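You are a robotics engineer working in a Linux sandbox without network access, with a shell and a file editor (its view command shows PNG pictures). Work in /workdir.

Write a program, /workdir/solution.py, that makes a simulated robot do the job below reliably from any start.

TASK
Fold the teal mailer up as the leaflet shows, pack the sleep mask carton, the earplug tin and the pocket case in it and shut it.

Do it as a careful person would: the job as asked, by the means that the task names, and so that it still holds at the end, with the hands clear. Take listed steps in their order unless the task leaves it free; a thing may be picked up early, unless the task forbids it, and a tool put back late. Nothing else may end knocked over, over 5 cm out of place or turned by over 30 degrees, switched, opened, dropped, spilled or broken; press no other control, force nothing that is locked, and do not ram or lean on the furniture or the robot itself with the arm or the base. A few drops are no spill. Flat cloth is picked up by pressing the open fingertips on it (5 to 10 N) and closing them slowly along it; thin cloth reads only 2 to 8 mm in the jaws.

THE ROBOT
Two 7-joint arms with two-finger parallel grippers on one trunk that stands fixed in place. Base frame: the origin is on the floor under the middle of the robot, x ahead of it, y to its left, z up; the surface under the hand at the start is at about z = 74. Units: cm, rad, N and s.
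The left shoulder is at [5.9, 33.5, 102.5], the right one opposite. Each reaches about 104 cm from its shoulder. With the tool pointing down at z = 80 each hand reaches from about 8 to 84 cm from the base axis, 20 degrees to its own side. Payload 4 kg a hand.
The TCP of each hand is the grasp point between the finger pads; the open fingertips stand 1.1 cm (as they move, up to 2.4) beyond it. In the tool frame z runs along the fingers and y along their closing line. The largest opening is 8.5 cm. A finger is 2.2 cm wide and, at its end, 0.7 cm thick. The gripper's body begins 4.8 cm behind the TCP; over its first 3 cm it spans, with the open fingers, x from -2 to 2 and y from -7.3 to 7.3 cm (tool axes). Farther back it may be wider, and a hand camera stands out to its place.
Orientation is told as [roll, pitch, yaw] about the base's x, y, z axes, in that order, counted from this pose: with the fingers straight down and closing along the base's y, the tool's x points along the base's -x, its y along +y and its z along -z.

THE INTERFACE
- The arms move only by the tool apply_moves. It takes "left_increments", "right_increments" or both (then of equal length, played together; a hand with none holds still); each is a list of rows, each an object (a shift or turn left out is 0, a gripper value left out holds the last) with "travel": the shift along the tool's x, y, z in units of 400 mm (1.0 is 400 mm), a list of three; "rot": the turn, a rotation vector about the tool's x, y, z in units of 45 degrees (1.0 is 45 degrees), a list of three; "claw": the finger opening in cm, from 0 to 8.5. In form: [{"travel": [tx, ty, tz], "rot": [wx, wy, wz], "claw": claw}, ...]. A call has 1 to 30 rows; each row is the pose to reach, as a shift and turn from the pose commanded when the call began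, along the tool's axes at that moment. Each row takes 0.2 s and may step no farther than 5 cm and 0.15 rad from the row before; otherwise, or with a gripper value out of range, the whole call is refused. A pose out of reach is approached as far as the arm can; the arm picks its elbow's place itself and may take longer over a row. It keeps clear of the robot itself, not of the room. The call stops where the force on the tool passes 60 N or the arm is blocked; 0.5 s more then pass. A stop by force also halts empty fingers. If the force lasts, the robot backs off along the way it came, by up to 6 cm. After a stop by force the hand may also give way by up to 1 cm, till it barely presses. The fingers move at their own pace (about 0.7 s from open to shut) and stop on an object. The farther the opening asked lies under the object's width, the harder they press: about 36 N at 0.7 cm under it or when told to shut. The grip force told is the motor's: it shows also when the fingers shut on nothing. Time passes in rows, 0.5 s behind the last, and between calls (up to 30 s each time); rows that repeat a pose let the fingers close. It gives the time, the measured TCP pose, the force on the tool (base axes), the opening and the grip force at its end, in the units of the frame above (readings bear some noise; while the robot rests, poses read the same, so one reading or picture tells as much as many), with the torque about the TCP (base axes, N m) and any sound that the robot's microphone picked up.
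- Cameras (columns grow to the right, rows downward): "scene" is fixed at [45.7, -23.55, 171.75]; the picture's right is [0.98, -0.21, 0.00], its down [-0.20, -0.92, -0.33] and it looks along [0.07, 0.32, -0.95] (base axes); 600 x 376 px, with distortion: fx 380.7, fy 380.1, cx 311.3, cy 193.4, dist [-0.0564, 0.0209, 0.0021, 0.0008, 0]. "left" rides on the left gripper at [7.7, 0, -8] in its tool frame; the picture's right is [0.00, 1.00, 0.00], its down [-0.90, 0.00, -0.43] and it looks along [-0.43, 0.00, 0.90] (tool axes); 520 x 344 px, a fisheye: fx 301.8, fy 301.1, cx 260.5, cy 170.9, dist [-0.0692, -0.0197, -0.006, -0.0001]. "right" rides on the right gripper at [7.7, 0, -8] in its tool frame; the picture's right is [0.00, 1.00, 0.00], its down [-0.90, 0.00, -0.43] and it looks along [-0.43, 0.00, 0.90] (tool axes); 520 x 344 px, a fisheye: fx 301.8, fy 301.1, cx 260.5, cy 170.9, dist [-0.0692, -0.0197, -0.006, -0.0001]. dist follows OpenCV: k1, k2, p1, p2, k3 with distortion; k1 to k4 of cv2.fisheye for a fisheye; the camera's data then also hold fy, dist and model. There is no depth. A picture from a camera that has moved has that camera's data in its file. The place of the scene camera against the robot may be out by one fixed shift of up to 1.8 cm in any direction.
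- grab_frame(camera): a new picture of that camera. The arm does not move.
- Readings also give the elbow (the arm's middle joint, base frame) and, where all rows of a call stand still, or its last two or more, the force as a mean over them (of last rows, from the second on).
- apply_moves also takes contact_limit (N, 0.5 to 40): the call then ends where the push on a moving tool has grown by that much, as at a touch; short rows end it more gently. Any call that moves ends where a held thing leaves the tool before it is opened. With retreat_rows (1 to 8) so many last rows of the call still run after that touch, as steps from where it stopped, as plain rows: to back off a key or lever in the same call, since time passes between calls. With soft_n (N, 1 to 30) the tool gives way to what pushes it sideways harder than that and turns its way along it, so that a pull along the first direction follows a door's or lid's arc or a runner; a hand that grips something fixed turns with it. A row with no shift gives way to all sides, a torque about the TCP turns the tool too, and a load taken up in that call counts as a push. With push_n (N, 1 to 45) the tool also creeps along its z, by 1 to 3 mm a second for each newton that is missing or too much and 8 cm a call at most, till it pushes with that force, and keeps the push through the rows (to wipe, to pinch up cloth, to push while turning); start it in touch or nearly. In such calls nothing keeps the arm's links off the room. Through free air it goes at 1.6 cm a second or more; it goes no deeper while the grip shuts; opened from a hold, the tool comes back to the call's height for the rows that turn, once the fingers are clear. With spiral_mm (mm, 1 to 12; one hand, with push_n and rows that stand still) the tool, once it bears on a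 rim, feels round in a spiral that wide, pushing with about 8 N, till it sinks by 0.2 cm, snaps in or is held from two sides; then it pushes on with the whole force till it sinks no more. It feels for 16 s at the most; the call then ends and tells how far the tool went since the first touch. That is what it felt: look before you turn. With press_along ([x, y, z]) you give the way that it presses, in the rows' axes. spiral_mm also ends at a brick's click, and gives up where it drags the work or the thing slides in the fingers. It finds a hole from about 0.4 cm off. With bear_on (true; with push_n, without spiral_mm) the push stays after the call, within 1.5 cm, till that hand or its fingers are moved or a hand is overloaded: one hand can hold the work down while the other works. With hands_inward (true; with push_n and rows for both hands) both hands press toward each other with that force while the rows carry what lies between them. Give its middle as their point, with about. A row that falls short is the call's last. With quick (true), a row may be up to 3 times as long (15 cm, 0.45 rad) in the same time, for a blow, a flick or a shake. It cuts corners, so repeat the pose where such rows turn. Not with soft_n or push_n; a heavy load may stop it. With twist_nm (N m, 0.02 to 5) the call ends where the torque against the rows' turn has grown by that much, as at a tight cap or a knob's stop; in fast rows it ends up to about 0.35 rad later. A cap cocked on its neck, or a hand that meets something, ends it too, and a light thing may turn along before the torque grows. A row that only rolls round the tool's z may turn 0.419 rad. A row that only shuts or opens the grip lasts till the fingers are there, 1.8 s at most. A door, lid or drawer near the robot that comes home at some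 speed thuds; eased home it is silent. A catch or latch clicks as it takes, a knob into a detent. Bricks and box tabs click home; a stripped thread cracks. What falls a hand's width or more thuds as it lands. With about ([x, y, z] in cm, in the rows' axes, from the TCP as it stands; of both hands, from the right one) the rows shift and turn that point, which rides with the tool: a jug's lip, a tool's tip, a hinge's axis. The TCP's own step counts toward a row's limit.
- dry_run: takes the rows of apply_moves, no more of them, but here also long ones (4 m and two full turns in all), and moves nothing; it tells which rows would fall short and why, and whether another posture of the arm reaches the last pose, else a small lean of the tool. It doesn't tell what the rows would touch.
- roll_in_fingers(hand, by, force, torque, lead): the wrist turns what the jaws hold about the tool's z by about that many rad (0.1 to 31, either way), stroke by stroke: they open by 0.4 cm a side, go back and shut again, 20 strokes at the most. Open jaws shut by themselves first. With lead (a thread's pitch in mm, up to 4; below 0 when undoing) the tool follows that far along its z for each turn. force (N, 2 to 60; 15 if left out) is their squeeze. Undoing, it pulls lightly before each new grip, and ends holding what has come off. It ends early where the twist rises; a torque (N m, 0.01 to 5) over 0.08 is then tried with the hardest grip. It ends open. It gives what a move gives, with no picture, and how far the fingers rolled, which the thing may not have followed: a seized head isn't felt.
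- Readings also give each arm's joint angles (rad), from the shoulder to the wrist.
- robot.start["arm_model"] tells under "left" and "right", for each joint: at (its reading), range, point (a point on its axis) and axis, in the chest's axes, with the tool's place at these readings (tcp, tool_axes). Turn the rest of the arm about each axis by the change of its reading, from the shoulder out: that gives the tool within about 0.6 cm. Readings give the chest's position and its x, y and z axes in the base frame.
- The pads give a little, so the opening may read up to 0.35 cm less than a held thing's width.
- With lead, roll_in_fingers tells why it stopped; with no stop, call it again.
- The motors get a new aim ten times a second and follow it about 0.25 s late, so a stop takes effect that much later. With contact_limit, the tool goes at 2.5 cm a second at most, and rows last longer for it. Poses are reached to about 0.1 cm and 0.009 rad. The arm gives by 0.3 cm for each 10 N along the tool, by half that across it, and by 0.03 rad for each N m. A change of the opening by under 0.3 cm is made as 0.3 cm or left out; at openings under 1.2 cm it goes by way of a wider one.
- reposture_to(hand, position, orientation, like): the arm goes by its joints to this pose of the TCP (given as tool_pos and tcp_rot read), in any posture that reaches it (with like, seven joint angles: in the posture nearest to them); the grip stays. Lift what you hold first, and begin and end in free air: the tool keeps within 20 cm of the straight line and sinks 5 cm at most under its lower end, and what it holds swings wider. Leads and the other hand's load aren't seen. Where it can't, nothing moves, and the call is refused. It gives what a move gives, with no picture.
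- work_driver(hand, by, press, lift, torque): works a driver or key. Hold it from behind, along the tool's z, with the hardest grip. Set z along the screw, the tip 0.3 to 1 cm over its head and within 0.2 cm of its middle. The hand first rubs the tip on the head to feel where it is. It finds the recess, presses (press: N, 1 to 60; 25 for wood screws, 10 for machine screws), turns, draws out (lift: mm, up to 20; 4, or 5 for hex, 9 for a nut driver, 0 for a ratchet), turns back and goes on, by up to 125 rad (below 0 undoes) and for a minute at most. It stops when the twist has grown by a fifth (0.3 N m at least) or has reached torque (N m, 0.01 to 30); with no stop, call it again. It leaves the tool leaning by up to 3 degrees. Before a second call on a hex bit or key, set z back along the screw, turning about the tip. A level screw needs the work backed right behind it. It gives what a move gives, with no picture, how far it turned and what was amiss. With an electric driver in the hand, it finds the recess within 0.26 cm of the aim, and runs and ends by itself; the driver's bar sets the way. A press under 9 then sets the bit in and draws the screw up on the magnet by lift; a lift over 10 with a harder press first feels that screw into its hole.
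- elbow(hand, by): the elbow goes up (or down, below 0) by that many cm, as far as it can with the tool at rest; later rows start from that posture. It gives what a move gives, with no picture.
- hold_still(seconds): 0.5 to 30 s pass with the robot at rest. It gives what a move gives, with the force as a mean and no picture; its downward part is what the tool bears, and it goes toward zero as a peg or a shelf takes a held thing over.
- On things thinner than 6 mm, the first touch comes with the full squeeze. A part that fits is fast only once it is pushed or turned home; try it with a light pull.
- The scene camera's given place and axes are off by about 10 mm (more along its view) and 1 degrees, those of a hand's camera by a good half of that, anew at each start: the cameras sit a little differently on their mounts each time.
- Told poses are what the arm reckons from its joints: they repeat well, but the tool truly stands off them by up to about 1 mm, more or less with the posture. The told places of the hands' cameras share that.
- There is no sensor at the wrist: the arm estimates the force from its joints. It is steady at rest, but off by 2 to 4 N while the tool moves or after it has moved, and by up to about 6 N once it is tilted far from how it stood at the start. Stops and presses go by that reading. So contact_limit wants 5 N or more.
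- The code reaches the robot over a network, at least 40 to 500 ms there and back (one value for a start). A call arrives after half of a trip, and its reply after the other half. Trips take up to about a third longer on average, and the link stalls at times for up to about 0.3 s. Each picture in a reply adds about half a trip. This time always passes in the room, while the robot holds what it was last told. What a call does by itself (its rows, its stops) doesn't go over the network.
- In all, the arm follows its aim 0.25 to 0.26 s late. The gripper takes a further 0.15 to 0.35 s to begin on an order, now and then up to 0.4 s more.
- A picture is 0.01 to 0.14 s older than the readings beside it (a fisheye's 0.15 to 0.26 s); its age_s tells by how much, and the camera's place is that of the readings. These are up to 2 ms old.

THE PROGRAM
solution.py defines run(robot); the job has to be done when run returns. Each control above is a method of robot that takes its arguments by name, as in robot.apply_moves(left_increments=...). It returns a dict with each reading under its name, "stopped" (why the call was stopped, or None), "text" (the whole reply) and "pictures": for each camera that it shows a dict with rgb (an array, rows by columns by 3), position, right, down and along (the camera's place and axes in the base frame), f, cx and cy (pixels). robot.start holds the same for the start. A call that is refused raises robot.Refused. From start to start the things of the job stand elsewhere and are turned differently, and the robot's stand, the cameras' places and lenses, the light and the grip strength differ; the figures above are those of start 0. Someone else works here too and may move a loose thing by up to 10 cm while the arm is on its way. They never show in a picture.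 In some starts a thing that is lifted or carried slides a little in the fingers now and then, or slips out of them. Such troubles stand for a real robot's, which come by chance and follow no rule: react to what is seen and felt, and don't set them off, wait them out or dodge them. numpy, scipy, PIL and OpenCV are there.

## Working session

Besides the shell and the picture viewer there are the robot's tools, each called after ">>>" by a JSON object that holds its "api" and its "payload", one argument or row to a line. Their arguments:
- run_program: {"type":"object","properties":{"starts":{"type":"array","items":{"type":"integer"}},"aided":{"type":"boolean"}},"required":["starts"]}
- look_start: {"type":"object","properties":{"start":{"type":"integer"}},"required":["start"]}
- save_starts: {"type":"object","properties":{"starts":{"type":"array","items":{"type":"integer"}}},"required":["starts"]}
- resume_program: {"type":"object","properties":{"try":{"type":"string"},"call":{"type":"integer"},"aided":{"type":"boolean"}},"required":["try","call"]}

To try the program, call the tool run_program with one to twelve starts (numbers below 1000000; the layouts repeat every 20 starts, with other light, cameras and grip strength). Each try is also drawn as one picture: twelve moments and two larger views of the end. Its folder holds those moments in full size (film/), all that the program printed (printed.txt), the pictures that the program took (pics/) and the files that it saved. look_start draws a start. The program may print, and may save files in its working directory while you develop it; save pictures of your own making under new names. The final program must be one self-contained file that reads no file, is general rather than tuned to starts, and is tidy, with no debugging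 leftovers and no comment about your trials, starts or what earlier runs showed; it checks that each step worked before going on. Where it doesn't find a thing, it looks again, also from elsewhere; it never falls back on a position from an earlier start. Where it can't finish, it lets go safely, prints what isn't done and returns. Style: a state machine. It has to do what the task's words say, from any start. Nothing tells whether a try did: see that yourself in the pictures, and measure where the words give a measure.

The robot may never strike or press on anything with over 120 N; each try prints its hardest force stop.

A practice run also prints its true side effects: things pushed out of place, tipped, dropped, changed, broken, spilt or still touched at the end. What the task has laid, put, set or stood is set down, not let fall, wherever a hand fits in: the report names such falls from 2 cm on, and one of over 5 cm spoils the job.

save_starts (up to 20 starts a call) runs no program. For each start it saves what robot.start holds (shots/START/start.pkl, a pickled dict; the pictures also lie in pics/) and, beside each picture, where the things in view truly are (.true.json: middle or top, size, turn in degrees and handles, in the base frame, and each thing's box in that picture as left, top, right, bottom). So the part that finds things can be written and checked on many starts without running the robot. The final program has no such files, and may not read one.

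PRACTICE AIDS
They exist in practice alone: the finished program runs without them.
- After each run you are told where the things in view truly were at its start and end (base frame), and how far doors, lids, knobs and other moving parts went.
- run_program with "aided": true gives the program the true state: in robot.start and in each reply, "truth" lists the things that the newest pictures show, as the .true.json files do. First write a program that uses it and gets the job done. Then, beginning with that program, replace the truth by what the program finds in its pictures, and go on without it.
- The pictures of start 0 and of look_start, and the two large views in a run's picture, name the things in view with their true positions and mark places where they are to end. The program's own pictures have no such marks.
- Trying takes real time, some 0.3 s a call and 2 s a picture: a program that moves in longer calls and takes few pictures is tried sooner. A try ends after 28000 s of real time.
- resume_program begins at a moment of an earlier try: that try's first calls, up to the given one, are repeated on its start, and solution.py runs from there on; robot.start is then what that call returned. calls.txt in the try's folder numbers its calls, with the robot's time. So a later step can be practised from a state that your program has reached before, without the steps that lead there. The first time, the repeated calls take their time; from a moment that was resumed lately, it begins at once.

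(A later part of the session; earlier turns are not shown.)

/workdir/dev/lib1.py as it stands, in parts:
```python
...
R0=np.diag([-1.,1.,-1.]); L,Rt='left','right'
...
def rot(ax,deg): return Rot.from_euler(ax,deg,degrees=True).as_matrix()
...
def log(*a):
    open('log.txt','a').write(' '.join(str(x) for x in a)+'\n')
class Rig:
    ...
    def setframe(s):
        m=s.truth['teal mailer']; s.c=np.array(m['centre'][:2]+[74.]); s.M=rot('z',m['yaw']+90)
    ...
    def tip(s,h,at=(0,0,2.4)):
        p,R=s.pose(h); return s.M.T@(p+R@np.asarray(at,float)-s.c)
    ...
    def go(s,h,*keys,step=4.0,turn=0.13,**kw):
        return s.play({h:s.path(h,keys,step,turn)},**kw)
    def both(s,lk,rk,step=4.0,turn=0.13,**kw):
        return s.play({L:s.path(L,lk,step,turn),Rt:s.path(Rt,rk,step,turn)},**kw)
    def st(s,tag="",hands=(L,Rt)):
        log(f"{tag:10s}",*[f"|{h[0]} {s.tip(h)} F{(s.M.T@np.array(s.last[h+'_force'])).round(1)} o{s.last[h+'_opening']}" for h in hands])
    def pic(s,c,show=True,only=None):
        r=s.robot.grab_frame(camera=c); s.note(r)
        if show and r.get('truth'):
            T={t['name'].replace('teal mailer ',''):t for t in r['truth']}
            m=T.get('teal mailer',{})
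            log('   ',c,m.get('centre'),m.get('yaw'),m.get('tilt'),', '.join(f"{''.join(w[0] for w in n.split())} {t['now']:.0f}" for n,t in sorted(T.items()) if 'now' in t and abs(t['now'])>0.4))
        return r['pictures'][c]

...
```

>>> {"api": "run_program", "payload": {
  "starts": [11],
  "aided": true
}}

```text
start 11: the program ran to its end; ended at 64 s after 46 calls; force stops 0; side effects: order box is still touched; picture: runs/014_start11/film.png
truly, at the start (base frame, cm): teal mailer middle [48.5, 13.8, 74.1], turned -94.0 degrees; sleep mask carton middle [53.1, -23.8, 75.3], turned 148.0 degrees; teal mailer inside top [48.9, 13.8, 74.3], turned -94.0 degrees; earplug tin middle [57.2, -17.5, 75.3], turned 136.0 degrees; pocket case middle [60.8, -11.5, 75.3], turned 152.0 degrees; teal mailer left outer wall middle [49.4, 25.8, 74.1], turned to -0.0 degrees (shut 90.0, open 0.0); teal mailer left wall top middle [49.6, 29.3, 74.1], turned to 0.0 degrees (shut 90.0, open 0.0); teal mailer left back ear middle [57.9, 24.2, 74.1], turned to 0.0 degrees (shut 90.0, open 0.0); teal mailer left front ear middle [40.6, 25.4, 74.1], turned to -0.0 degrees (shut 90.0, open 0.0); teal mailer back wall middle [57.3, 13.2, 74.1], turned to -0.0 degrees (shut 90.0, open 0.0); order tray middle [57.0, -17.9, 74.5], turned 146.0 degrees; teal mailer left inner wall middle [49.9, 32.7, 74.1], turned to 0.0 degrees (shut 90.0, open 0.0); teal mailer front wall middle [39.7, 14.5, 74.1], turned to 0.0 degrees (shut 90.0, open 0.0); teal mailer left lid wing middle [66.6, 22.5, 74.1], turned to 0.0 degrees (shut 90.0, open 0.0); teal mailer lid middle [65.9, 12.5, 74.1], turned to -0.0 degrees (shut 90.0, open 0.0); teal mailer right outer wall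 middle [47.6, 1.9, 74.1], turned to -0.0 degrees (shut 90.0, open 0.0)
truly, at the end (base frame, cm): teal mailer middle [48.8, 13.8, 74.1], turned -94.0 degrees; sleep mask carton middle [53.1, -23.8, 75.3], turned 148.0 degrees; teal mailer inside top [49.2, 13.8, 74.3], turned -94.0 degrees; earplug tin middle [57.2, -17.5, 75.3], turned 136.0 degrees; pocket case middle [60.8, -11.5, 75.3], turned 152.0 degrees; teal mailer back wall middle [57.6, 13.2, 74.2], turned to 0.0 degrees (shut 90.0, open 0.0); teal mailer front wall middle [40.0, 14.4, 74.2], turned to 0.6 degrees (shut 90.0, open 0.0); teal mailer right front ear middle [39.4, 3.4, 74.2], turned to 0.0 degrees (shut 90.0, open 0.0); teal mailer right back ear middle [56.7, 2.3, 74.2], turned to 0.0 degrees (shut 90.0, open 0.0); teal mailer right outer wall middle [48.0, 1.8, 74.2], turned to 0.0 degrees (shut 90.0, open 0.0); teal mailer left back ear middle [58.1, 24.2, 74.2], turned to 0.0 degrees (shut 90.0, open 0.0); teal mailer lid middle [66.2, 12.7, 74.2], turned to -0.0 degrees (shut 90.0, open 0.0); teal mailer left outer wall middle [49.5, 25.8, 74.2], turned to 0.1 degrees (shut 90.0, open 0.0); teal mailer left front ear middle [40.8, 25.3, 74.2], turned to 0.0 degrees (shut 90.0, open 0.0); teal mailer right wall top middle [47.8, -1.7, 74.2], turned to -0.0 degrees (shut 90.0, open 0.0); teal mailer right lid wing middle [65.6, 2.7, 74.2], turned to -0.0 degrees (shut 90.0, open 0.0)
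truly, parts that move: teal mailer left outer wall turns from 90 (shut) to 0 (open) degrees: -0 at the start, -0 to 0.2 on the way, 0.1 at the end; teal mailer left wall top turns from 90 (shut) to 0 (open) degrees: 0 at the start, 0 to 0 on the way, -0 at the end; teal mailer left back ear turns from 90 (shut) to 0 (open) degrees: 0 at the start, 0 to 0 on the way, 0 at the end; teal mailer left front ear turns from 90 (shut) to 0 (open) degrees: -0 at the start, -0 to -0 on the way, 0 at the end; teal mailer back wall turns from 90 (shut) to 0 (open) degrees: -0 at the start, -0 to -0 on the way, 0 at the end; teal mailer left inner wall turns from 90 (shut) to 0 (open) degrees: 0 at the start, 0 to 0 on the way, 0 at the end; teal mailer front wall turns from 90 (shut) to 0 (open) degrees: 0 at the start, 0 to 6.6 on the way, 0.6 at the end; teal mailer left lid wing turns from 90 (shut) to 0 (open) degrees: 0 at the start, 0 to 0 on the way, 0 at the end
```

```bash
/workdir/dev/lg
```

```text
runs/014_start11
pin        |l [ 4.28 -1.02 -1.04] F[ 4.  -1.6 11.4] o8.55 |r [-14.52 -10.    14.05] F[-1.9 -0.   1.1] o0.0
x face
table      |r [-14.14  -2.95   0.03] F[ 0.  -2.   8.1] o0.0
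edge       |l [ 4.27 -1.01 -1.04] F[ 4.  -1.6 11.5] o8.55 |r [-13.13  -2.98   0.13] F[-9.3  0.   3.1] o0.0
lift       |r [-13.11  -2.98   0.42] F[-9.  -0.4  0.1] o0.0
    left [48.4, 13.8, 74.1] -94.0 0 fw 3
lift       |r [-13.04  -2.99   0.85] F[-7.9 -0.4 -1. ] o0.0
    left [48.4, 13.8, 74.2] -94.0 0 fw 6
x face hard
table      |r [-14.19  -2.96   0.02] F[ 0.5 -1.8  7.8] o0.0
edge       |l [ 4.31 -0.99 -1.04] F[ 5.  -1.8 10.6] o8.55 |r [-12.67  -2.92   0.04] F[-10.8  -3.4   3.5] o0.0
lift       |r [-12.65  -2.92   0.38] F[-9.9 -1.9  1.7] o0.0
    left [48.8, 13.8, 74.1] -94.0 0 fw 3
lift       |r [-12.59  -2.98   0.78] F[-9.8 -0.8  0.2] o0.0
    left [48.9, 13.8, 74.2] -94.0 0 fw 7
x face lean in
table      |r [-14.1   -2.96   0.19] F[-4.3 -1.1  6.1] o0.0
edge       |l [ 4.27 -1.01 -1.06] F[ 4.2 -1.9 10.8] o8.55 |r [-12.69  -2.96   0.24] F[-5.  -0.1  1.9] o0.0
lift       |r [-12.3   -2.93   0.69] F[-0.7 -1.3  0.4] o0.0
    left [48.8, 13.8, 74.1] -94.0 0 fw 1
lift       |r [-12.26  -2.95   1.18] F[ 0.5 -0.3 -0.5] o0.0
    left [48.8, 13.8, 74.1] -94.0 0 fw 1
back of finger
table      |r [-13.82  -3.     0.01] F[-2.4 -1.6  9.3] o0.0
edge       |l [ 4.25 -1.01 -1.06] F[ 3.9 -1.9 10.9] o8.55 |r [-12.19  -2.92   0.04] F[-6.2 -0.3 -0.5] o0.0
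lift       |r [-12.16  -2.93   0.44] F[-5.3  0.5 -1.2] o0.0
    left [48.8, 13.8, 74.1] -94.0 0 fw 4
lift       |r [-11.93  -3.01   0.96] F[-1.3 -0.8  0.6] o0.0
    left [48.8, 13.8, 74.1] -94.0 0 fw 1
back of finger lean in
table      |r [-13.79  -2.96   0.07] F[-1.8  0.4  4.7] o0.0
edge       |l [ 4.24 -1.02 -1.06] F[ 3.7 -1.9 10.9] o8.55 |r [-12.23  -3.01   0.07] F[-6.3 -3.   0.9] o0.0
lift       |r [-12.2   -3.03   0.4 ] F[-4.5 -1.9 -1.1] o0.0
    left [48.8, 13.8, 74.1] -94.0 0 fw 3
lift       |r [-12.19  -2.99   0.65] F[-3.8 -1.4 -1.7] o0.0
    left [48.8, 13.8, 74.1] -94.0 0 fw 5
pad
table      |r [-11.08  -3.04   0.18] F[-1.6 -3.8 10.9] o4.03
edge       |l [ 4.23 -1.02 -1.06] F[ 3.7 -1.8 11. ] o8.55 |r [-9.54 -2.93  0.21] F[-6.4 -0.3  5.4] o4.07
lift       |r [-9.51 -2.92  0.36] F[-5.   0.4  0.4] o4.07
    left [48.8, 13.8, 74.1] -94.0 0 fw 2
lift       |r [-9.51 -2.97  0.75] F[-4.4  1.7 -1.6] o4.03
    left [48.8, 13.8, 74.1] -94.0 0 fw 5
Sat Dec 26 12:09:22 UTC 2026
```

```bash
cd /workdir; cat >> dev/lib1.py <<'EOF'
def yawR(d): return rot('z',d)@R0
def carry(g,h,hinge,out,Ln,R,amax,push=0.75,cam=None,stops=(25,45)):
    K=g.K; hinge=np.array(hinge+(0,),float); out=np.array(out+(0,),float); up=np.array([0,0,1.])
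    at=(-1.1 if R[:,0]@out>0 else 1.1,0,2.4)
    def P(r,a=0,z=0): a=np.radians(a); return K(hinge+out*r*np.cos(a)+up*(r*np.sin(a)+z),R,0,at)
    g.go(h,P(Ln+1,0,4),P(Ln+1,0,0.5),P(Ln+1,0,-0.25)+(0.3,))
    z0=g.tip(h,at)[2]; F0=np.array(g.last[h+'_force'])
    g.go(h,P(Ln+1,0,z0),P(Ln-push,0,z0-0.03),step=0.4); g.st('edge')
    log('   contact r',(g.tip(h,at)-hinge)@out,'z0',z0)
    a0=0
    for a1 in tuple(stops)+(amax,):
        n=int(np.ceil((a1-a0)/5))
        g.go(h,*[P(Ln-push*(1-0.45*min(a,45)/45),a,z0+0.13*(1-np.cos(np.radians(a)))) for a in np.linspace(a0,a1,n+1)[1:]]); g.st(f'lift {a1}',[h]); a0=a1
        if cam: g.pic(cam)
    g.go(h,P(Ln+1.5,amax))
    if cam: g.pic(cam)
EOF
cat > dev/exp.py <<'EOF'
def main(robot):
    g=Rig(robot); g.setframe(); K=g.K
    RP=rot('z',180)@R0
    op=(0,0,1.1)
    g.both([K((0,5,18),rot('z',90)@R0,8.5,op),K((4.3,-1,12),RP,8.5,op)],[K((-14.5,-10,14),R0,0)]); 
    g.go(L,K((4.3,-1,1.5),RP,8.5,op))
    g.go(L,K((4.3,-1,0.3),RP,None,op),K((3.2,-1,-1.1),RP,None,op),step=0.4); g.st(f'pin')
    carry(g,Rt,(-5.65,-3),(-1,0),6.25,R0,65,cam=L)
    g.go(Rt,K((-10,-20,14),R0),K((0,-23,10),yawR(-90)),K((0,-23,10),yawR(-180)),K((0,-23,10),yawR(-270)))
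    g.go(L,K((4.3,-1,4),RP,None,op),K((1,-3,4),yawR(100),None,op),K((1,-3,4),yawR(90),0),K((1,-3,0.5),yawR(90),0))
    g.go(L,K((1,-3,0.3),yawR(90),0),K((1,-3.8,-0.7),yawR(90),0),step=0.4); g.st(f'pin')
    carry(g,Rt,(1,-15.6),(0,-1),6.2,yawR(-270),65,cam='scene')
    g.go(Rt,K((0,-23,15),yawR(-270))); g.pic(Rt)
EOF
cat dev/lib1.py dev/exp.py > solution.py
```

```text
(no output)
```

>>> {"api": "run_program", "payload": {
  "starts": [11],
  "aided": true
}}

```text
start 11: the program ran to its end; ended at 21 s after 10 calls; force stops 0; side effects: order box is still touched; picture: runs/015_start11/film.png
truly, at the start (base frame, cm): teal mailer middle [48.5, 13.8, 74.1], turned -94.0 degrees; sleep mask carton middle [53.1, -23.8, 75.3], turned 148.0 degrees; teal mailer inside top [48.9, 13.8, 74.3], turned -94.0 degrees; earplug tin middle [57.2, -17.5, 75.3], turned 136.0 degrees; pocket case middle [60.8, -11.5, 75.3], turned 152.0 degrees; teal mailer left outer wall middle [49.4, 25.8, 74.1], turned to -0.0 degrees (shut 90.0, open 0.0); teal mailer left wall top middle [49.6, 29.3, 74.1], turned to 0.0 degrees (shut 90.0, open 0.0); teal mailer left back ear middle [57.9, 24.2, 74.1], turned to 0.0 degrees (shut 90.0, open 0.0); teal mailer left front ear middle [40.6, 25.4, 74.1], turned to -0.0 degrees (shut 90.0, open 0.0); teal mailer back wall middle [57.3, 13.2, 74.1], turned to -0.0 degrees (shut 90.0, open 0.0); order tray middle [57.0, -17.9, 74.5], turned 146.0 degrees; teal mailer left inner wall middle [49.9, 32.7, 74.1], turned to 0.0 degrees (shut 90.0, open 0.0); teal mailer front wall middle [39.7, 14.5, 74.1], turned to 0.0 degrees (shut 90.0, open 0.0); teal mailer left lid wing middle [66.6, 22.5, 74.1], turned to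 0.0 degrees (shut 90.0, open 0.0); teal mailer lid middle [65.9, 12.5, 74.1], turned to -0.0 degrees (shut 90.0, open 0.0); teal mailer right outer wall middle [47.6, 1.9, 74.1], turned to -0.0 degrees (shut 90.0, open 0.0)
truly, at the end (base frame, cm): teal mailer middle [48.3, 13.8, 74.1], turned -94.0 degrees; sleep mask carton middle [53.1, -23.8, 75.3], turned 148.0 degrees; teal mailer inside top [48.7, 13.8, 74.3], turned -94.0 degrees; earplug tin middle [57.2, -17.5, 75.3], turned 136.0 degrees; pocket case middle [60.8, -11.5, 75.3], turned 152.0 degrees; teal mailer back wall middle [57.1, 13.2, 74.1], turned to 0.0 degrees (shut 90.0, open 0.0); teal mailer front wall middle [39.6, 14.5, 74.2], turned to 0.0 degrees (shut 90.0, open 0.0); teal mailer right front ear middle [38.9, 3.5, 74.2], turned to 0.0 degrees (shut 90.0, open 0.0); teal mailer right back ear middle [56.1, 2.2, 74.1], turned to 0.0 degrees (shut 90.0, open 0.0); teal mailer right outer wall middle [47.4, 1.8, 74.1], turned to 0.0 degrees (shut 90.0, open 0.0); teal mailer left back ear middle [57.8, 24.1, 74.1], turned to 0.0 degrees (shut 90.0, open 0.0); teal mailer lid middle [65.7, 12.5, 74.1], turned to -0.0 degrees (shut 90.0, open 0.0); teal mailer left outer wall middle [49.2, 25.8, 74.1], turned to 0.0 degrees (shut 90.0, open 0.0); teal mailer right wall top middle [47.2, -1.6, 74.2], turned to -0.0 degrees (shut 90.0, open 0.0); teal mailer left front ear middle [40.5, 25.4, 74.2], turned to 0.0 degrees (shut 90.0, open 0.0); teal mailer right lid wing middle [65.0, 2.5, 74.1], turned to 0.0 degrees (shut 90.0, open 0.0)
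truly, parts that move: teal mailer left outer wall turns from 90 (shut) to 0 (open) degrees: -0 at the start, -0 to -0 on the way, 0 at the end; teal mailer left wall top turns from 90 (shut) to 0 (open) degrees: 0 at the start, 0 to 0 on the way, -0 at the end; teal mailer left back ear turns from 90 (shut) to 0 (open) degrees: 0 at the start, 0 to 0 on the way, 0 at the end; teal mailer left front ear turns from 90 (shut) to 0 (open) degrees: -0 at the start, -0 to -0 on the way, 0 at the end; teal mailer back wall turns from 90 (shut) to 0 (open) degrees: -0 at the start, -0 to -0 on the way, 0 at the end; teal mailer left inner wall turns from 90 (shut) to 0 (open) degrees: 0 at the start, 0 to 0 on the way, 0 at the end; teal mailer front wall turns from 90 (shut) to 0 (open) degrees: 0 at the start, 0 to 0 on the way, 0 at the end; teal mailer left lid wing turns from 90 (shut) to 0 (open) degrees: 0 at the start, 0 to 0 on the way, 0 at the end
```

```bash
/workdir/dev/lg
```

```text
runs/015_start11
pin        |l [ 4.27 -1.   -1.03] F[ 7.9 -0.1 19.3] o8.55 |r [-14.54  -9.99  14.03] F[-2.4  0.   1.1] o0.0
edge       |l [ 4.22 -1.   -1.07] F[ 7.6  0.5 19.5] o8.55 |r [-13.17  -2.99   0.05] F[-13.1  -2.6   5.2] o0.0
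   contact r 6.4196878059271825 z0 0.01780480146506136
lift 25    |r [-11.91  -2.99   2.42] F[-0.9 -0.4 -0.1] o0.0
    left [48.3, 13.8, 74.1] -94.0 0 
lift 45    |r [-10.88  -3.01   4.3 ] F[ 0.3 -0.6 -0.1] o0.0
    left [48.3, 13.8, 74.1] -94.0 0 
   ! ['right hand out of reach, approached as far as the arm can: row 1 (row 1: the arm would meet the other arm; short by 0.5 cm and 0.0 rad)']
nt call last):
  File "solution.py", line 79, in run
    try: main(robot)
         ~~~~^^^^^^^
  File "solution.py", line 104, in main
    carry(g,Rt,(-5.65,-3),(-1,0),6.25,R0,65,cam=L)
    ~~~~~^^^^^^^^^^^^^^^^^^^^^^^^^^^^^^^^^^^^^^^^^
  File "solution.py", line 93, in carry
    g.go(h,*[P(Ln-push*(1-0.45*min(a,45)/45),a,z0+0.13*(1-np.cos(np.radians(a)))) for a in np.linspace(a0,a1,n+1)[1:]]); g.st(f'lift {a1}',[h]); a0=a1
    ~~~~^^^^^^^^^^^^^^^^^^^^^^^^^^^^^^^^^^^^^^^^^^^^^^^^^^^^^^^^^^^^^^^^^^^^^^^^^^^^^^^^^^^^^^^^^^^^^^^^^^^^^^^^^^^^^^^
  File "solution.py", line 64, in go
    return s.play({h:s.path(h,keys,step,turn)},**kw)
           ~~~~~~^^^^^^^^^^^^^^^^^^^^^^^^^^^^^^^^^^^
  File "solution.py", line 62, in play
    if any('out of reach' in l or 'short' in l for l in extra): raise Stop()
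                                                                ^^^^^^^^^^^^
<run_path>.Stop

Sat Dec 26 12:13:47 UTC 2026
```

```bash
cd /workdir; ls; ls dev runs; cat dev/lib1.py; cat dev/exp.py
```

```text
dev
pics
runs
shots
solution.py
start0
tmp
dev:
exp.py
geo.py
kin.py
lg
lib0.py
lib1.py
mont.py
rect.py

runs:
002_start0
003_start0
004_start11
005_start11
006_start11
007_start11
008_start11
009_start11
010_start11
011_start11
012_start11
013_start11
014_start11
015_start11
import numpy as np, cv2, json
from scipy.spatial.transform import Rotation as Rot
np.set_printoptions(precision=2,suppress=True,linewidth=200)
R0=np.diag([-1.,1.,-1.]); L,Rt='left','right'
def unit(v):
    v=np.asarray(v,float); return v/np.linalg.norm(v)
def rot(ax,deg): return Rot.from_euler(ax,deg,degrees=True).as_matrix()
def rpy(r): return Rot.from_euler('xyz',r).as_matrix()@R0
def to_rpy(R): return Rot.from_matrix(R@R0).as_euler('xyz')
def tiplen(o): return 2.4-5.72+np.sqrt(5.75**2-(o/2-0.57)**2)
class Stop(Exception): pass
def log(*a):
    open('log.txt','a').write(' '.join(str(x) for x in a)+'\n')
class Rig:
    def __init__(s,robot):
        s.robot=robot; s.last=robot.start; s.cmd={}; s.truth={}
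        for h in (L,Rt): s.sync(h)
        s.note(robot.start)
        s.c=np.zeros(3); s.M=np.eye(3)
    def note(s,r):
        for t in r.get('truth') or []: s.truth[t['name'].replace('teal mailer ','')]=t
    def setframe(s):
        m=s.truth['teal mailer']; s.c=np.array(m['centre'][:2]+[74.]); s.M=rot('z',m['yaw']+90)
    def pose(s,h): return np.array(s.last[h+'_tool_pos'],float),rpy(s.last[h+'_tcp_rot'])
    def sync(s,h): s.cmd[h]=s.pose(h)
    def K(s,pt,R,claw=None,at=(0,0,2.4)):
        Q=s.M@R; return (s.c+s.M@np.asarray(pt,float)-Q@np.asarray(at,float),Q,claw)
    def tip(s,h,at=(0,0,2.4)):
        p,R=s.pose(h); return s.M.T@(p+R@np.asarray(at,float)-s.c)
    def path(s,h,keys,step=4.0,turn=0.13):
        p,R=s.cmd[h]; out=[]
        for k in keys:
            q,Q=k[0],k[1]; c=k[2] if len(k)>2 else None
            st=k[3] if len(k)>3 else step
            q=p if q is None else np.asarray(q,float); Q=R if Q is None else Q
            rv=Rot.from_matrix(R.T@Q).as_rotvec()
            n=max(1,int(np.ceil(max(np.linalg.norm(q-p)/st,np.linalg.norm(rv)/turn)-1e-6)))
            for i in range(1,n+1):
                out.append((p+(q-p)*i/n,R@Rot.from_rotvec(rv*i/n).as_matrix(),c))
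            p,R=q,Q
        return out
    def rows(s,h,pts):
        p,R=s.cmd[h]; rows=[]
        for q,Q,c in pts:
            r={'travel':(R.T@(q-p)/40).tolist(),'rot':(Rot.from_matrix(R.T@Q).as_rotvec()/(np.pi/4)).tolist()}
            if c is not None: r['claw']=float(c)
            rows.append(r)
        return rows
    def play(s,paths,**kw):
        n=max(len(v) for v in paths.values())
        paths={h:v+[v[-1]]*(n-len(v)) for h,v in paths.items()}
        for i in range(0,n,30):
            a={h+'_increments':s.rows(h,v[i:i+30]) for h,v in paths.items()}
            s.last=s.robot.apply_moves(**a,**kw); s.note(s.last)
            extra=[l for l in s.last['text'].split('\n') if not l.startswith(('left_','right_','chest','clock','left joints','right joints'))]
            if extra: log('   !',extra)
            if s.last['stopped']:
                for h in paths: s.sync(h)
                return s.last['stopped']
            for h,v in paths.items():
                s.cmd[h]=v[min(i+29,n-1)][:2]
            if any('out of reach' in l or 'short' in l for l in extra): raise Stop()
    def go(s,h,*keys,step=4.0,turn=0.13,**kw):
        return s.play({h:s.path(h,keys,step,turn)},**kw)
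    def both(s,lk,rk,step=4.0,turn=0.13,**kw):
        return s.play({L:s.path(L,lk,step,turn),Rt:s.path(Rt,rk,step,turn)},**kw)
    def st(s,tag="",hands=(L,Rt)):
        log(f"{tag:10s}",*[f"|{h[0]} {s.tip(h)} F{(s.M.T@np.array(s.last[h+'_force'])).round(1)} o{s.last[h+'_opening']}" for h in hands])
    def pic(s,c,show=True,only=None):
        r=s.robot.grab_frame(camera=c); s.note(r)
        if show and r.get('truth'):
            T={t['name'].replace('teal mailer ',''):t for t in r['truth']}
            m=T.get('teal mailer',{})
            log('   ',c,m.get('centre'),m.get('yaw'),m.get('tilt'),', '.join(f"{''.join(w[0] for w in n.split())} {t['now']:.0f}" for n,t in sorted(T.items()) if 'now' in t and abs(t['now'])>0.4))
        return r['pictures'][c]

def run(robot):
    import traceback
    try: main(robot)
    except Exception: log(traceback.format_exc()[-900:])
def yawR(d): return rot('z',d)@R0
def carry(g,h,hinge,out,Ln,R,amax,push=0.75,cam=None,stops=(25,45)):
    K=g.K; hinge=np.array(hinge+(0,),float); out=np.array(out+(0,),float); up=np.array([0,0,1.])
    at=(-1.1 if R[:,0]@out>0 else 1.1,0,2.4)
    def P(r,a=0,z=0): a=np.radians(a); return K(hinge+out*r*np.cos(a)+up*(r*np.sin(a)+z),R,0,at)
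    g.go(h,P(Ln+1,0,4),P(Ln+1,0,0.5),P(Ln+1,0,-0.25)+(0.3,))
    z0=g.tip(h,at)[2]; F0=np.array(g.last[h+'_force'])
    g.go(h,P(Ln+1,0,z0),P(Ln-push,0,z0-0.03),step=0.4); g.st('edge')
    log('   contact r',(g.tip(h,at)-hinge)@out,'z0',z0)
    a0=0
    for a1 in tuple(stops)+(amax,):
        n=int(np.ceil((a1-a0)/5))
        g.go(h,*[P(Ln-push*(1-0.45*min(a,45)/45),a,z0+0.13*(1-np.cos(np.radians(a)))) for a in np.linspace(a0,a1,n+1)[1:]]); g.st(f'lift {a1}',[h]); a0=a1
        if cam: g.pic(cam)
    g.go(h,P(Ln+1.5,amax))
    if cam: g.pic(cam)
def main(robot):
    g=Rig(robot); g.setframe(); K=g.K
    RP=rot('z',180)@R0
    op=(0,0,1.1)
    g.both([K((0,5,18),rot('z',90)@R0,8.5,op),K((4.3,-1,12),RP,8.5,op)],[K((-14.5,-10,14),R0,0)]); 
    g.go(L,K((4.3,-1,1.5),RP,8.5,op))
    g.go(L,K((4.3,-1,0.3),RP,None,op),K((3.2,-1,-1.1),RP,None,op),step=0.4); g.st(f'pin')
    carry(g,Rt,(-5.65,-3),(-1,0),6.25,R0,65,cam=L)
    g.go(Rt,K((-10,-20,14),R0),K((0,-23,10),yawR(-90)),K((0,-23,10),yawR(-180)),K((0,-23,10),yawR(-270)))
    g.go(L,K((4.3,-1,4),RP,None,op),K((1,-3,4),yawR(100),None,op),K((1,-3,4),yawR(90),0),K((1,-3,0.5),yawR(90),0))
    g.go(L,K((1,-3,0.3),yawR(90),0),K((1,-3.8,-0.7),yawR(90),0),step=0.4); g.st(f'pin')
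    carry(g,Rt,(1,-15.6),(0,-1),6.2,yawR(-270),65,cam='scene')
    g.go(Rt,K((0,-23,15),yawR(-270))); g.pic(Rt)
```

View /workdir/start0/pics/000_scene.png

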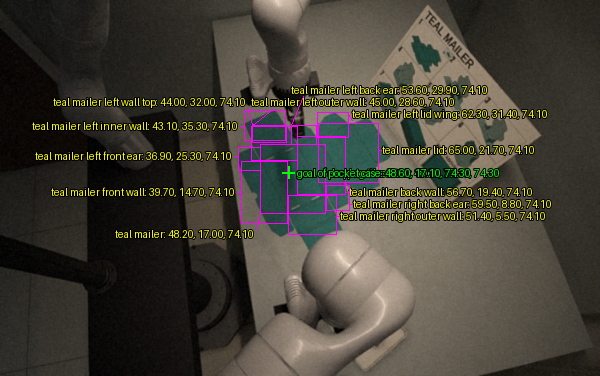

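```bash
cd /workdir; ls tmp pics | head -80; cat runs/011_start11/log.txt | cut -c1-220; cat dev/kin.py; cat dev/geo.py
```

```text
pics:

tmp:
a.png
b.png
sc0.png
sc1.png
pin          t=9.1 | l tip [ 3.51 -0.03 -1.02] F [-3.54 -2.35 11.1 ] o 8.55 | r tip [-14.52 -20.02  14.05] F [-1.61  1.59  0.8 ] o 0.0
drag         t=10.8 | l tip [ 1.96 -0.02 -1.03] F [ 3.28 -3.88  6.3 ] o 8.55 | r tip [-14.51 -20.02  14.04] F [-1.52  1.6   0.8 ] o 0.0
    left [47.0, 13.9, 74.1] -94.0 0 
drag         t=13.0 | l tip [-0.02 -0.09 -1.05] F [ 4.35 -2.    7.2 ] o 8.59 | r tip [-14.51 -20.03  14.04] F [-1.71  1.48  0.9 ] o 0.0
    left [45.2, 14.0, 74.1] -94.0 0 
drag         t=15.2 | l tip [-2.08 -0.08 -1.1 ] F [ 2.65 -2.02  6.2 ] o 8.63 | r tip [-14.51 -20.02  14.04] F [-1.81  1.48  0.8 ] o 0.0
    left [43.4, 14.0, 74.1] -94.0 0 
pin          t=16.7 | l tip [ 3.04  0.04 -1.12] F [-4.67 -0.63 15.6 ] o 8.63 | r tip [ -9.43 -19.87  14.06] F [-1.81  1.58  1.  ] o 0.0
low          t=20.1 | l tip [ 3.05  0.03 -1.12] F [-4.56 -0.72 15.7 ] o 8.63 | r tip [-14.59  -3.94  -1.19] F [-1.28  1.11  1.2 ] o 0.0
edge         t=21.9 | l tip [ 3.18  0.03 -1.15] F [-2.74 -0.99 13.5 ] o 8.63 | r tip [-12.59  -4.02  -1.21] F [-6.51 -0.15  1.4 ] o 0.0
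    left [43.5, 14.0, 74.1] -94.0 0 
arc 10       t=23.7 | l tip [ 3.3   0.01 -1.14] F [-1.65 -0.82 13.3 ] o 8.66 | r tip [-12.38  -4.07  -0.43] F [-6.02 -1.42 -2.8 ] o 0.0
    left [43.6, 14.0, 74.1] -94.0 0 fw 7
arc 20       t=25.4 | l tip [ 3.35  0.01 -1.14] F [-0.55 -0.74 13.2 ] o 8.66 | r tip [-12.17  -4.11   0.37] F [-7.82 -1.45 -3.8 ] o 0.0
    left [43.7, 14.0, 74.2] -94.0 0 fw 14
arc 35       t=27.2 | l tip [ 3.45  0.04 -1.13] F [ 0.54 -0.56 12.7 ] o 8.66 | r tip [-11.61  -4.12   1.7 ] F [-8.23  0.13 -0.8 ] o 0.0
    left [43.8, 14.0, 74.1] -94.0 0 fw 28
arc 50       t=29.0 | l tip [ 3.47  0.04 -1.13] F [ 0.94 -0.54 12.7 ] o 8.66 | r tip [-10.75  -4.06   2.84] F [-10.85  -1.16   0.1 ] o 0.0
    left [43.8, 14.0, 74.1] -94.0 0 fw 42
push -9      t=30.5 | l tip [ 3.48  0.04 -1.13] F [ 0.84 -0.54 12.8 ] o 8.66 | r tip [-9.36 -3.92  3.17] F [-8.71 -0.11 -0.2 ] o 0.0
    left [43.8, 14.0, 74.1] -94.0 0 fw 56
back         t=32.1 | l tip [ 3.48  0.03 -1.13] F [ 0.84 -0.54 12.5 ] o 8.66 | r tip [-12.44  -3.98   2.19] F [-2.04  0.46 -0.3 ] o 0.0
    left [43.8, 14.0, 74.1] -94.0 0 fw 26
push -7.5    t=34.8 | l tip [ 3.48  0.04 -1.13] F [ 0.73 -0.45 12.9 ] o 8.66 | r tip [-7.67 -3.92  3.26] F [-3.72  0.14 -1.2 ] o 0.0
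    left [43.8, 14.0, 74.1] -94.0 0 fw 71
back         t=36.4 | l tip [ 3.47  0.03 -1.13] F [ 0.85 -0.64 12.6 ] o 8.66 | r tip [-10.97  -3.94   2.24] F [-3.01  1.49 -1.5 ] o 0.0
    left [43.8, 14.0, 74.1] -94.0 0 fw 37
push -6.3    t=38.9 | l tip [ 3.48  0.03 -1.13] F [ 1.05 -0.63 12.5 ] o 8.66 | r tip [-6.75 -3.9   3.18] F [-8.31  1.22  0.6 ] o 0.0
    left [43.8, 13.9, 74.1] -94.0 0 fw 84
back         t=40.5 | l tip [ 3.48  0.03 -1.13] F [ 1.05 -0.73 12.5 ] o 8.66 | r tip [-9.8  -3.9   3.22] F [-1.82  0.27 -0.2 ] o 0.0
    left [43.8, 13.9, 74.1] -94.0 0 fw 52
push -5      t=43.1 | l tip [ 3.48  0.03 -1.13] F [ 1.05 -0.63 12.4 ] o 8.66 | r tip [-5.37 -3.92  3.17] F [-8.82  1.39 -0.6 ] o 0.0
    left [43.8, 13.9, 74.1] -94.0 0 fw 107
back         t=44.6 | l tip [ 3.48  0.03 -1.13] F [ 1.15 -0.72 12.1 ] o 8.66 | r tip [-8.51 -3.97  3.26] F [-3.28  2.48  2.2 ] o 0.0
    left [43.8, 13.9, 74.1] -94.0 0 fw 64
push -3.8    t=47.2 | l tip [ 3.49  0.03 -1.13] F [ 0.95 -0.64 12.6 ] o 8.66 | r tip [-4.12 -3.94  3.18] F [-6.07  0.78 -0.6 ] o 0.0
    left [43.8, 13.9, 74.1] -94.0 0 fw 126
back         t=48.9 | l tip [ 3.49  0.03 -1.13] F [ 0.85 -0.64 13.  ] o 8.66 | r tip [-7.34 -3.97  3.25] F [-0.56  2.27 -1.3 ] o 0.0
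    left [43.8, 13.9, 74.1] -94.0 0 fw 75
    left [43.8, 13.9, 74.1] -94.0 0 fw 75
    left [43.8, 13.9, 74.1] -94.0 0 fw 75
import numpy as np
from scipy.spatial.transform import Rotation as Rot
from geo import load
def rodr(a,t):
    K=np.array([[0,-a[2],a[1]],[a[2],0,-a[0]],[-a[1],a[0],0]]); return np.eye(3)+np.sin(t)*K+(1-np.cos(t))*K@K
class Arm:
    def __init__(s,m,chest):
        s.at=np.array(m['at']); s.lim=np.array(m['range']); s.pt=np.array(m['point'])+chest
        s.ax=np.array(m['axis']); s.ax/=np.linalg.norm(s.ax,axis=1)[:,None]; s.tcp=np.array(m['tcp'])+chest; s.R=np.array(m['tool_axes']).T
    def fk(s,q):
        R=np.eye(3); t=np.zeros(3); P=[];A=[]
        for i in range(7):
            P.append(R@s.pt[i]+t); A.append(R@s.ax[i])
            Q=rodr(s.ax[i],q[i]-s.at[i]); t=t+R@(s.pt[i]-Q@s.pt[i]); R=R@Q
        return R@s.tcp+t,R@s.R,np.array(P),np.array(A)
    def ik(s,p,R,q0,n=60,pref=None,clip=True):
        q=np.array(q0,float)
        for k in range(n):
            t,Q,P,A=s.fk(q)
            e=np.r_[(p-t)/30,Rot.from_matrix(R@Q.T).as_rotvec()]
            J=np.vstack([np.cross(A,t-P).T/30,A.T])
            Ji=J.T@np.linalg.inv(J@J.T+1e-4*np.eye(6)); d=Ji@e
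            if pref is not None: d+=(np.eye(7)-Ji@J)@(pref(q))*(k<n-8)
            elif np.linalg.norm(e)<1e-4: break
            q+=d*min(1,0.4/max(abs(d).max(),1e-9))
            if clip: q=np.clip(q,s.lim[:,0],s.lim[:,1])
        t,Q,P,A=s.fk(q)
        return q,np.linalg.norm(p-t)+30*Rot.from_matrix(R@Q.T).magnitude(),P
S=load(0); ARM={h:Arm(S['arm_model'][h],np.array(S['chest position'])) for h in ('left','right')}
import numpy as np, cv2, pickle, json
def rays(p, uv):
    uv=np.asarray(uv,float).reshape(-1,1,2)
    K=np.array([[p['f'],0,p['cx']],[0,p.get('fy',p['f']),p['cy']],[0,0,1.]])
    D=np.array(p['dist'],float)
    n=(cv2.fisheye.undistortPoints(uv,K,D) if p['model']=='fisheye' else cv2.undistortPoints(uv,K,D)).reshape(-1,2)
    return n[:,:1]*np.array(p['right'])+n[:,1:]*np.array(p['down'])+np.array(p['along'])
def onplane(p,uv,z):
    d=rays(p,uv); o=np.array(p['position'])
    return o+d*((z-o[2])/d[:,2])[:,None]
def project(p,P):
    P=np.asarray(P,float).reshape(-1,3)-np.array(p['position'])
    c=np.stack([P@np.array(p['right']),P@np.array(p['down']),P@np.array(p['along'])],1)
    k=p['dist']
    if p['model']=='fisheye':
        r=np.hypot(c[:,0],c[:,1])+1e-9; t=np.arctan2(r,c[:,2])
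        td=t*(1+k[0]*t**2+k[1]*t**4+k[2]*t**6+k[3]*t**8)
        x=c[:,0]/r*td; y=c[:,1]/r*td
    else:
        a=c[:,0]/c[:,2]; b=c[:,1]/c[:,2]; r2=a*a+b*b
        s=1+k[0]*r2+k[1]*r2**2+k[4]*r2**3
        x=a*s+2*k[2]*a*b+k[3]*(r2+2*a*a); y=b*s+k[2]*(r2+2*b*b)+2*k[3]*a*b
    return np.stack([x*p['f']+p['cx'],y*p.get('fy',p['f'])+p['cy']],1)
def load(i): return pickle.load(open(f'/workdir/shots/{i}/start.pkl','rb'))
def truth(i,c='scene'): return {x['name']:x for x in json.load(open(f'/workdir/shots/{i}/pics/000_{c}.true.json'))['things']}
def loadpic(path):
    p=json.load(open(path.replace('.png','.json'))); p['rgb']=cv2.imread(path)[:,:,::-1].copy(); return p
```

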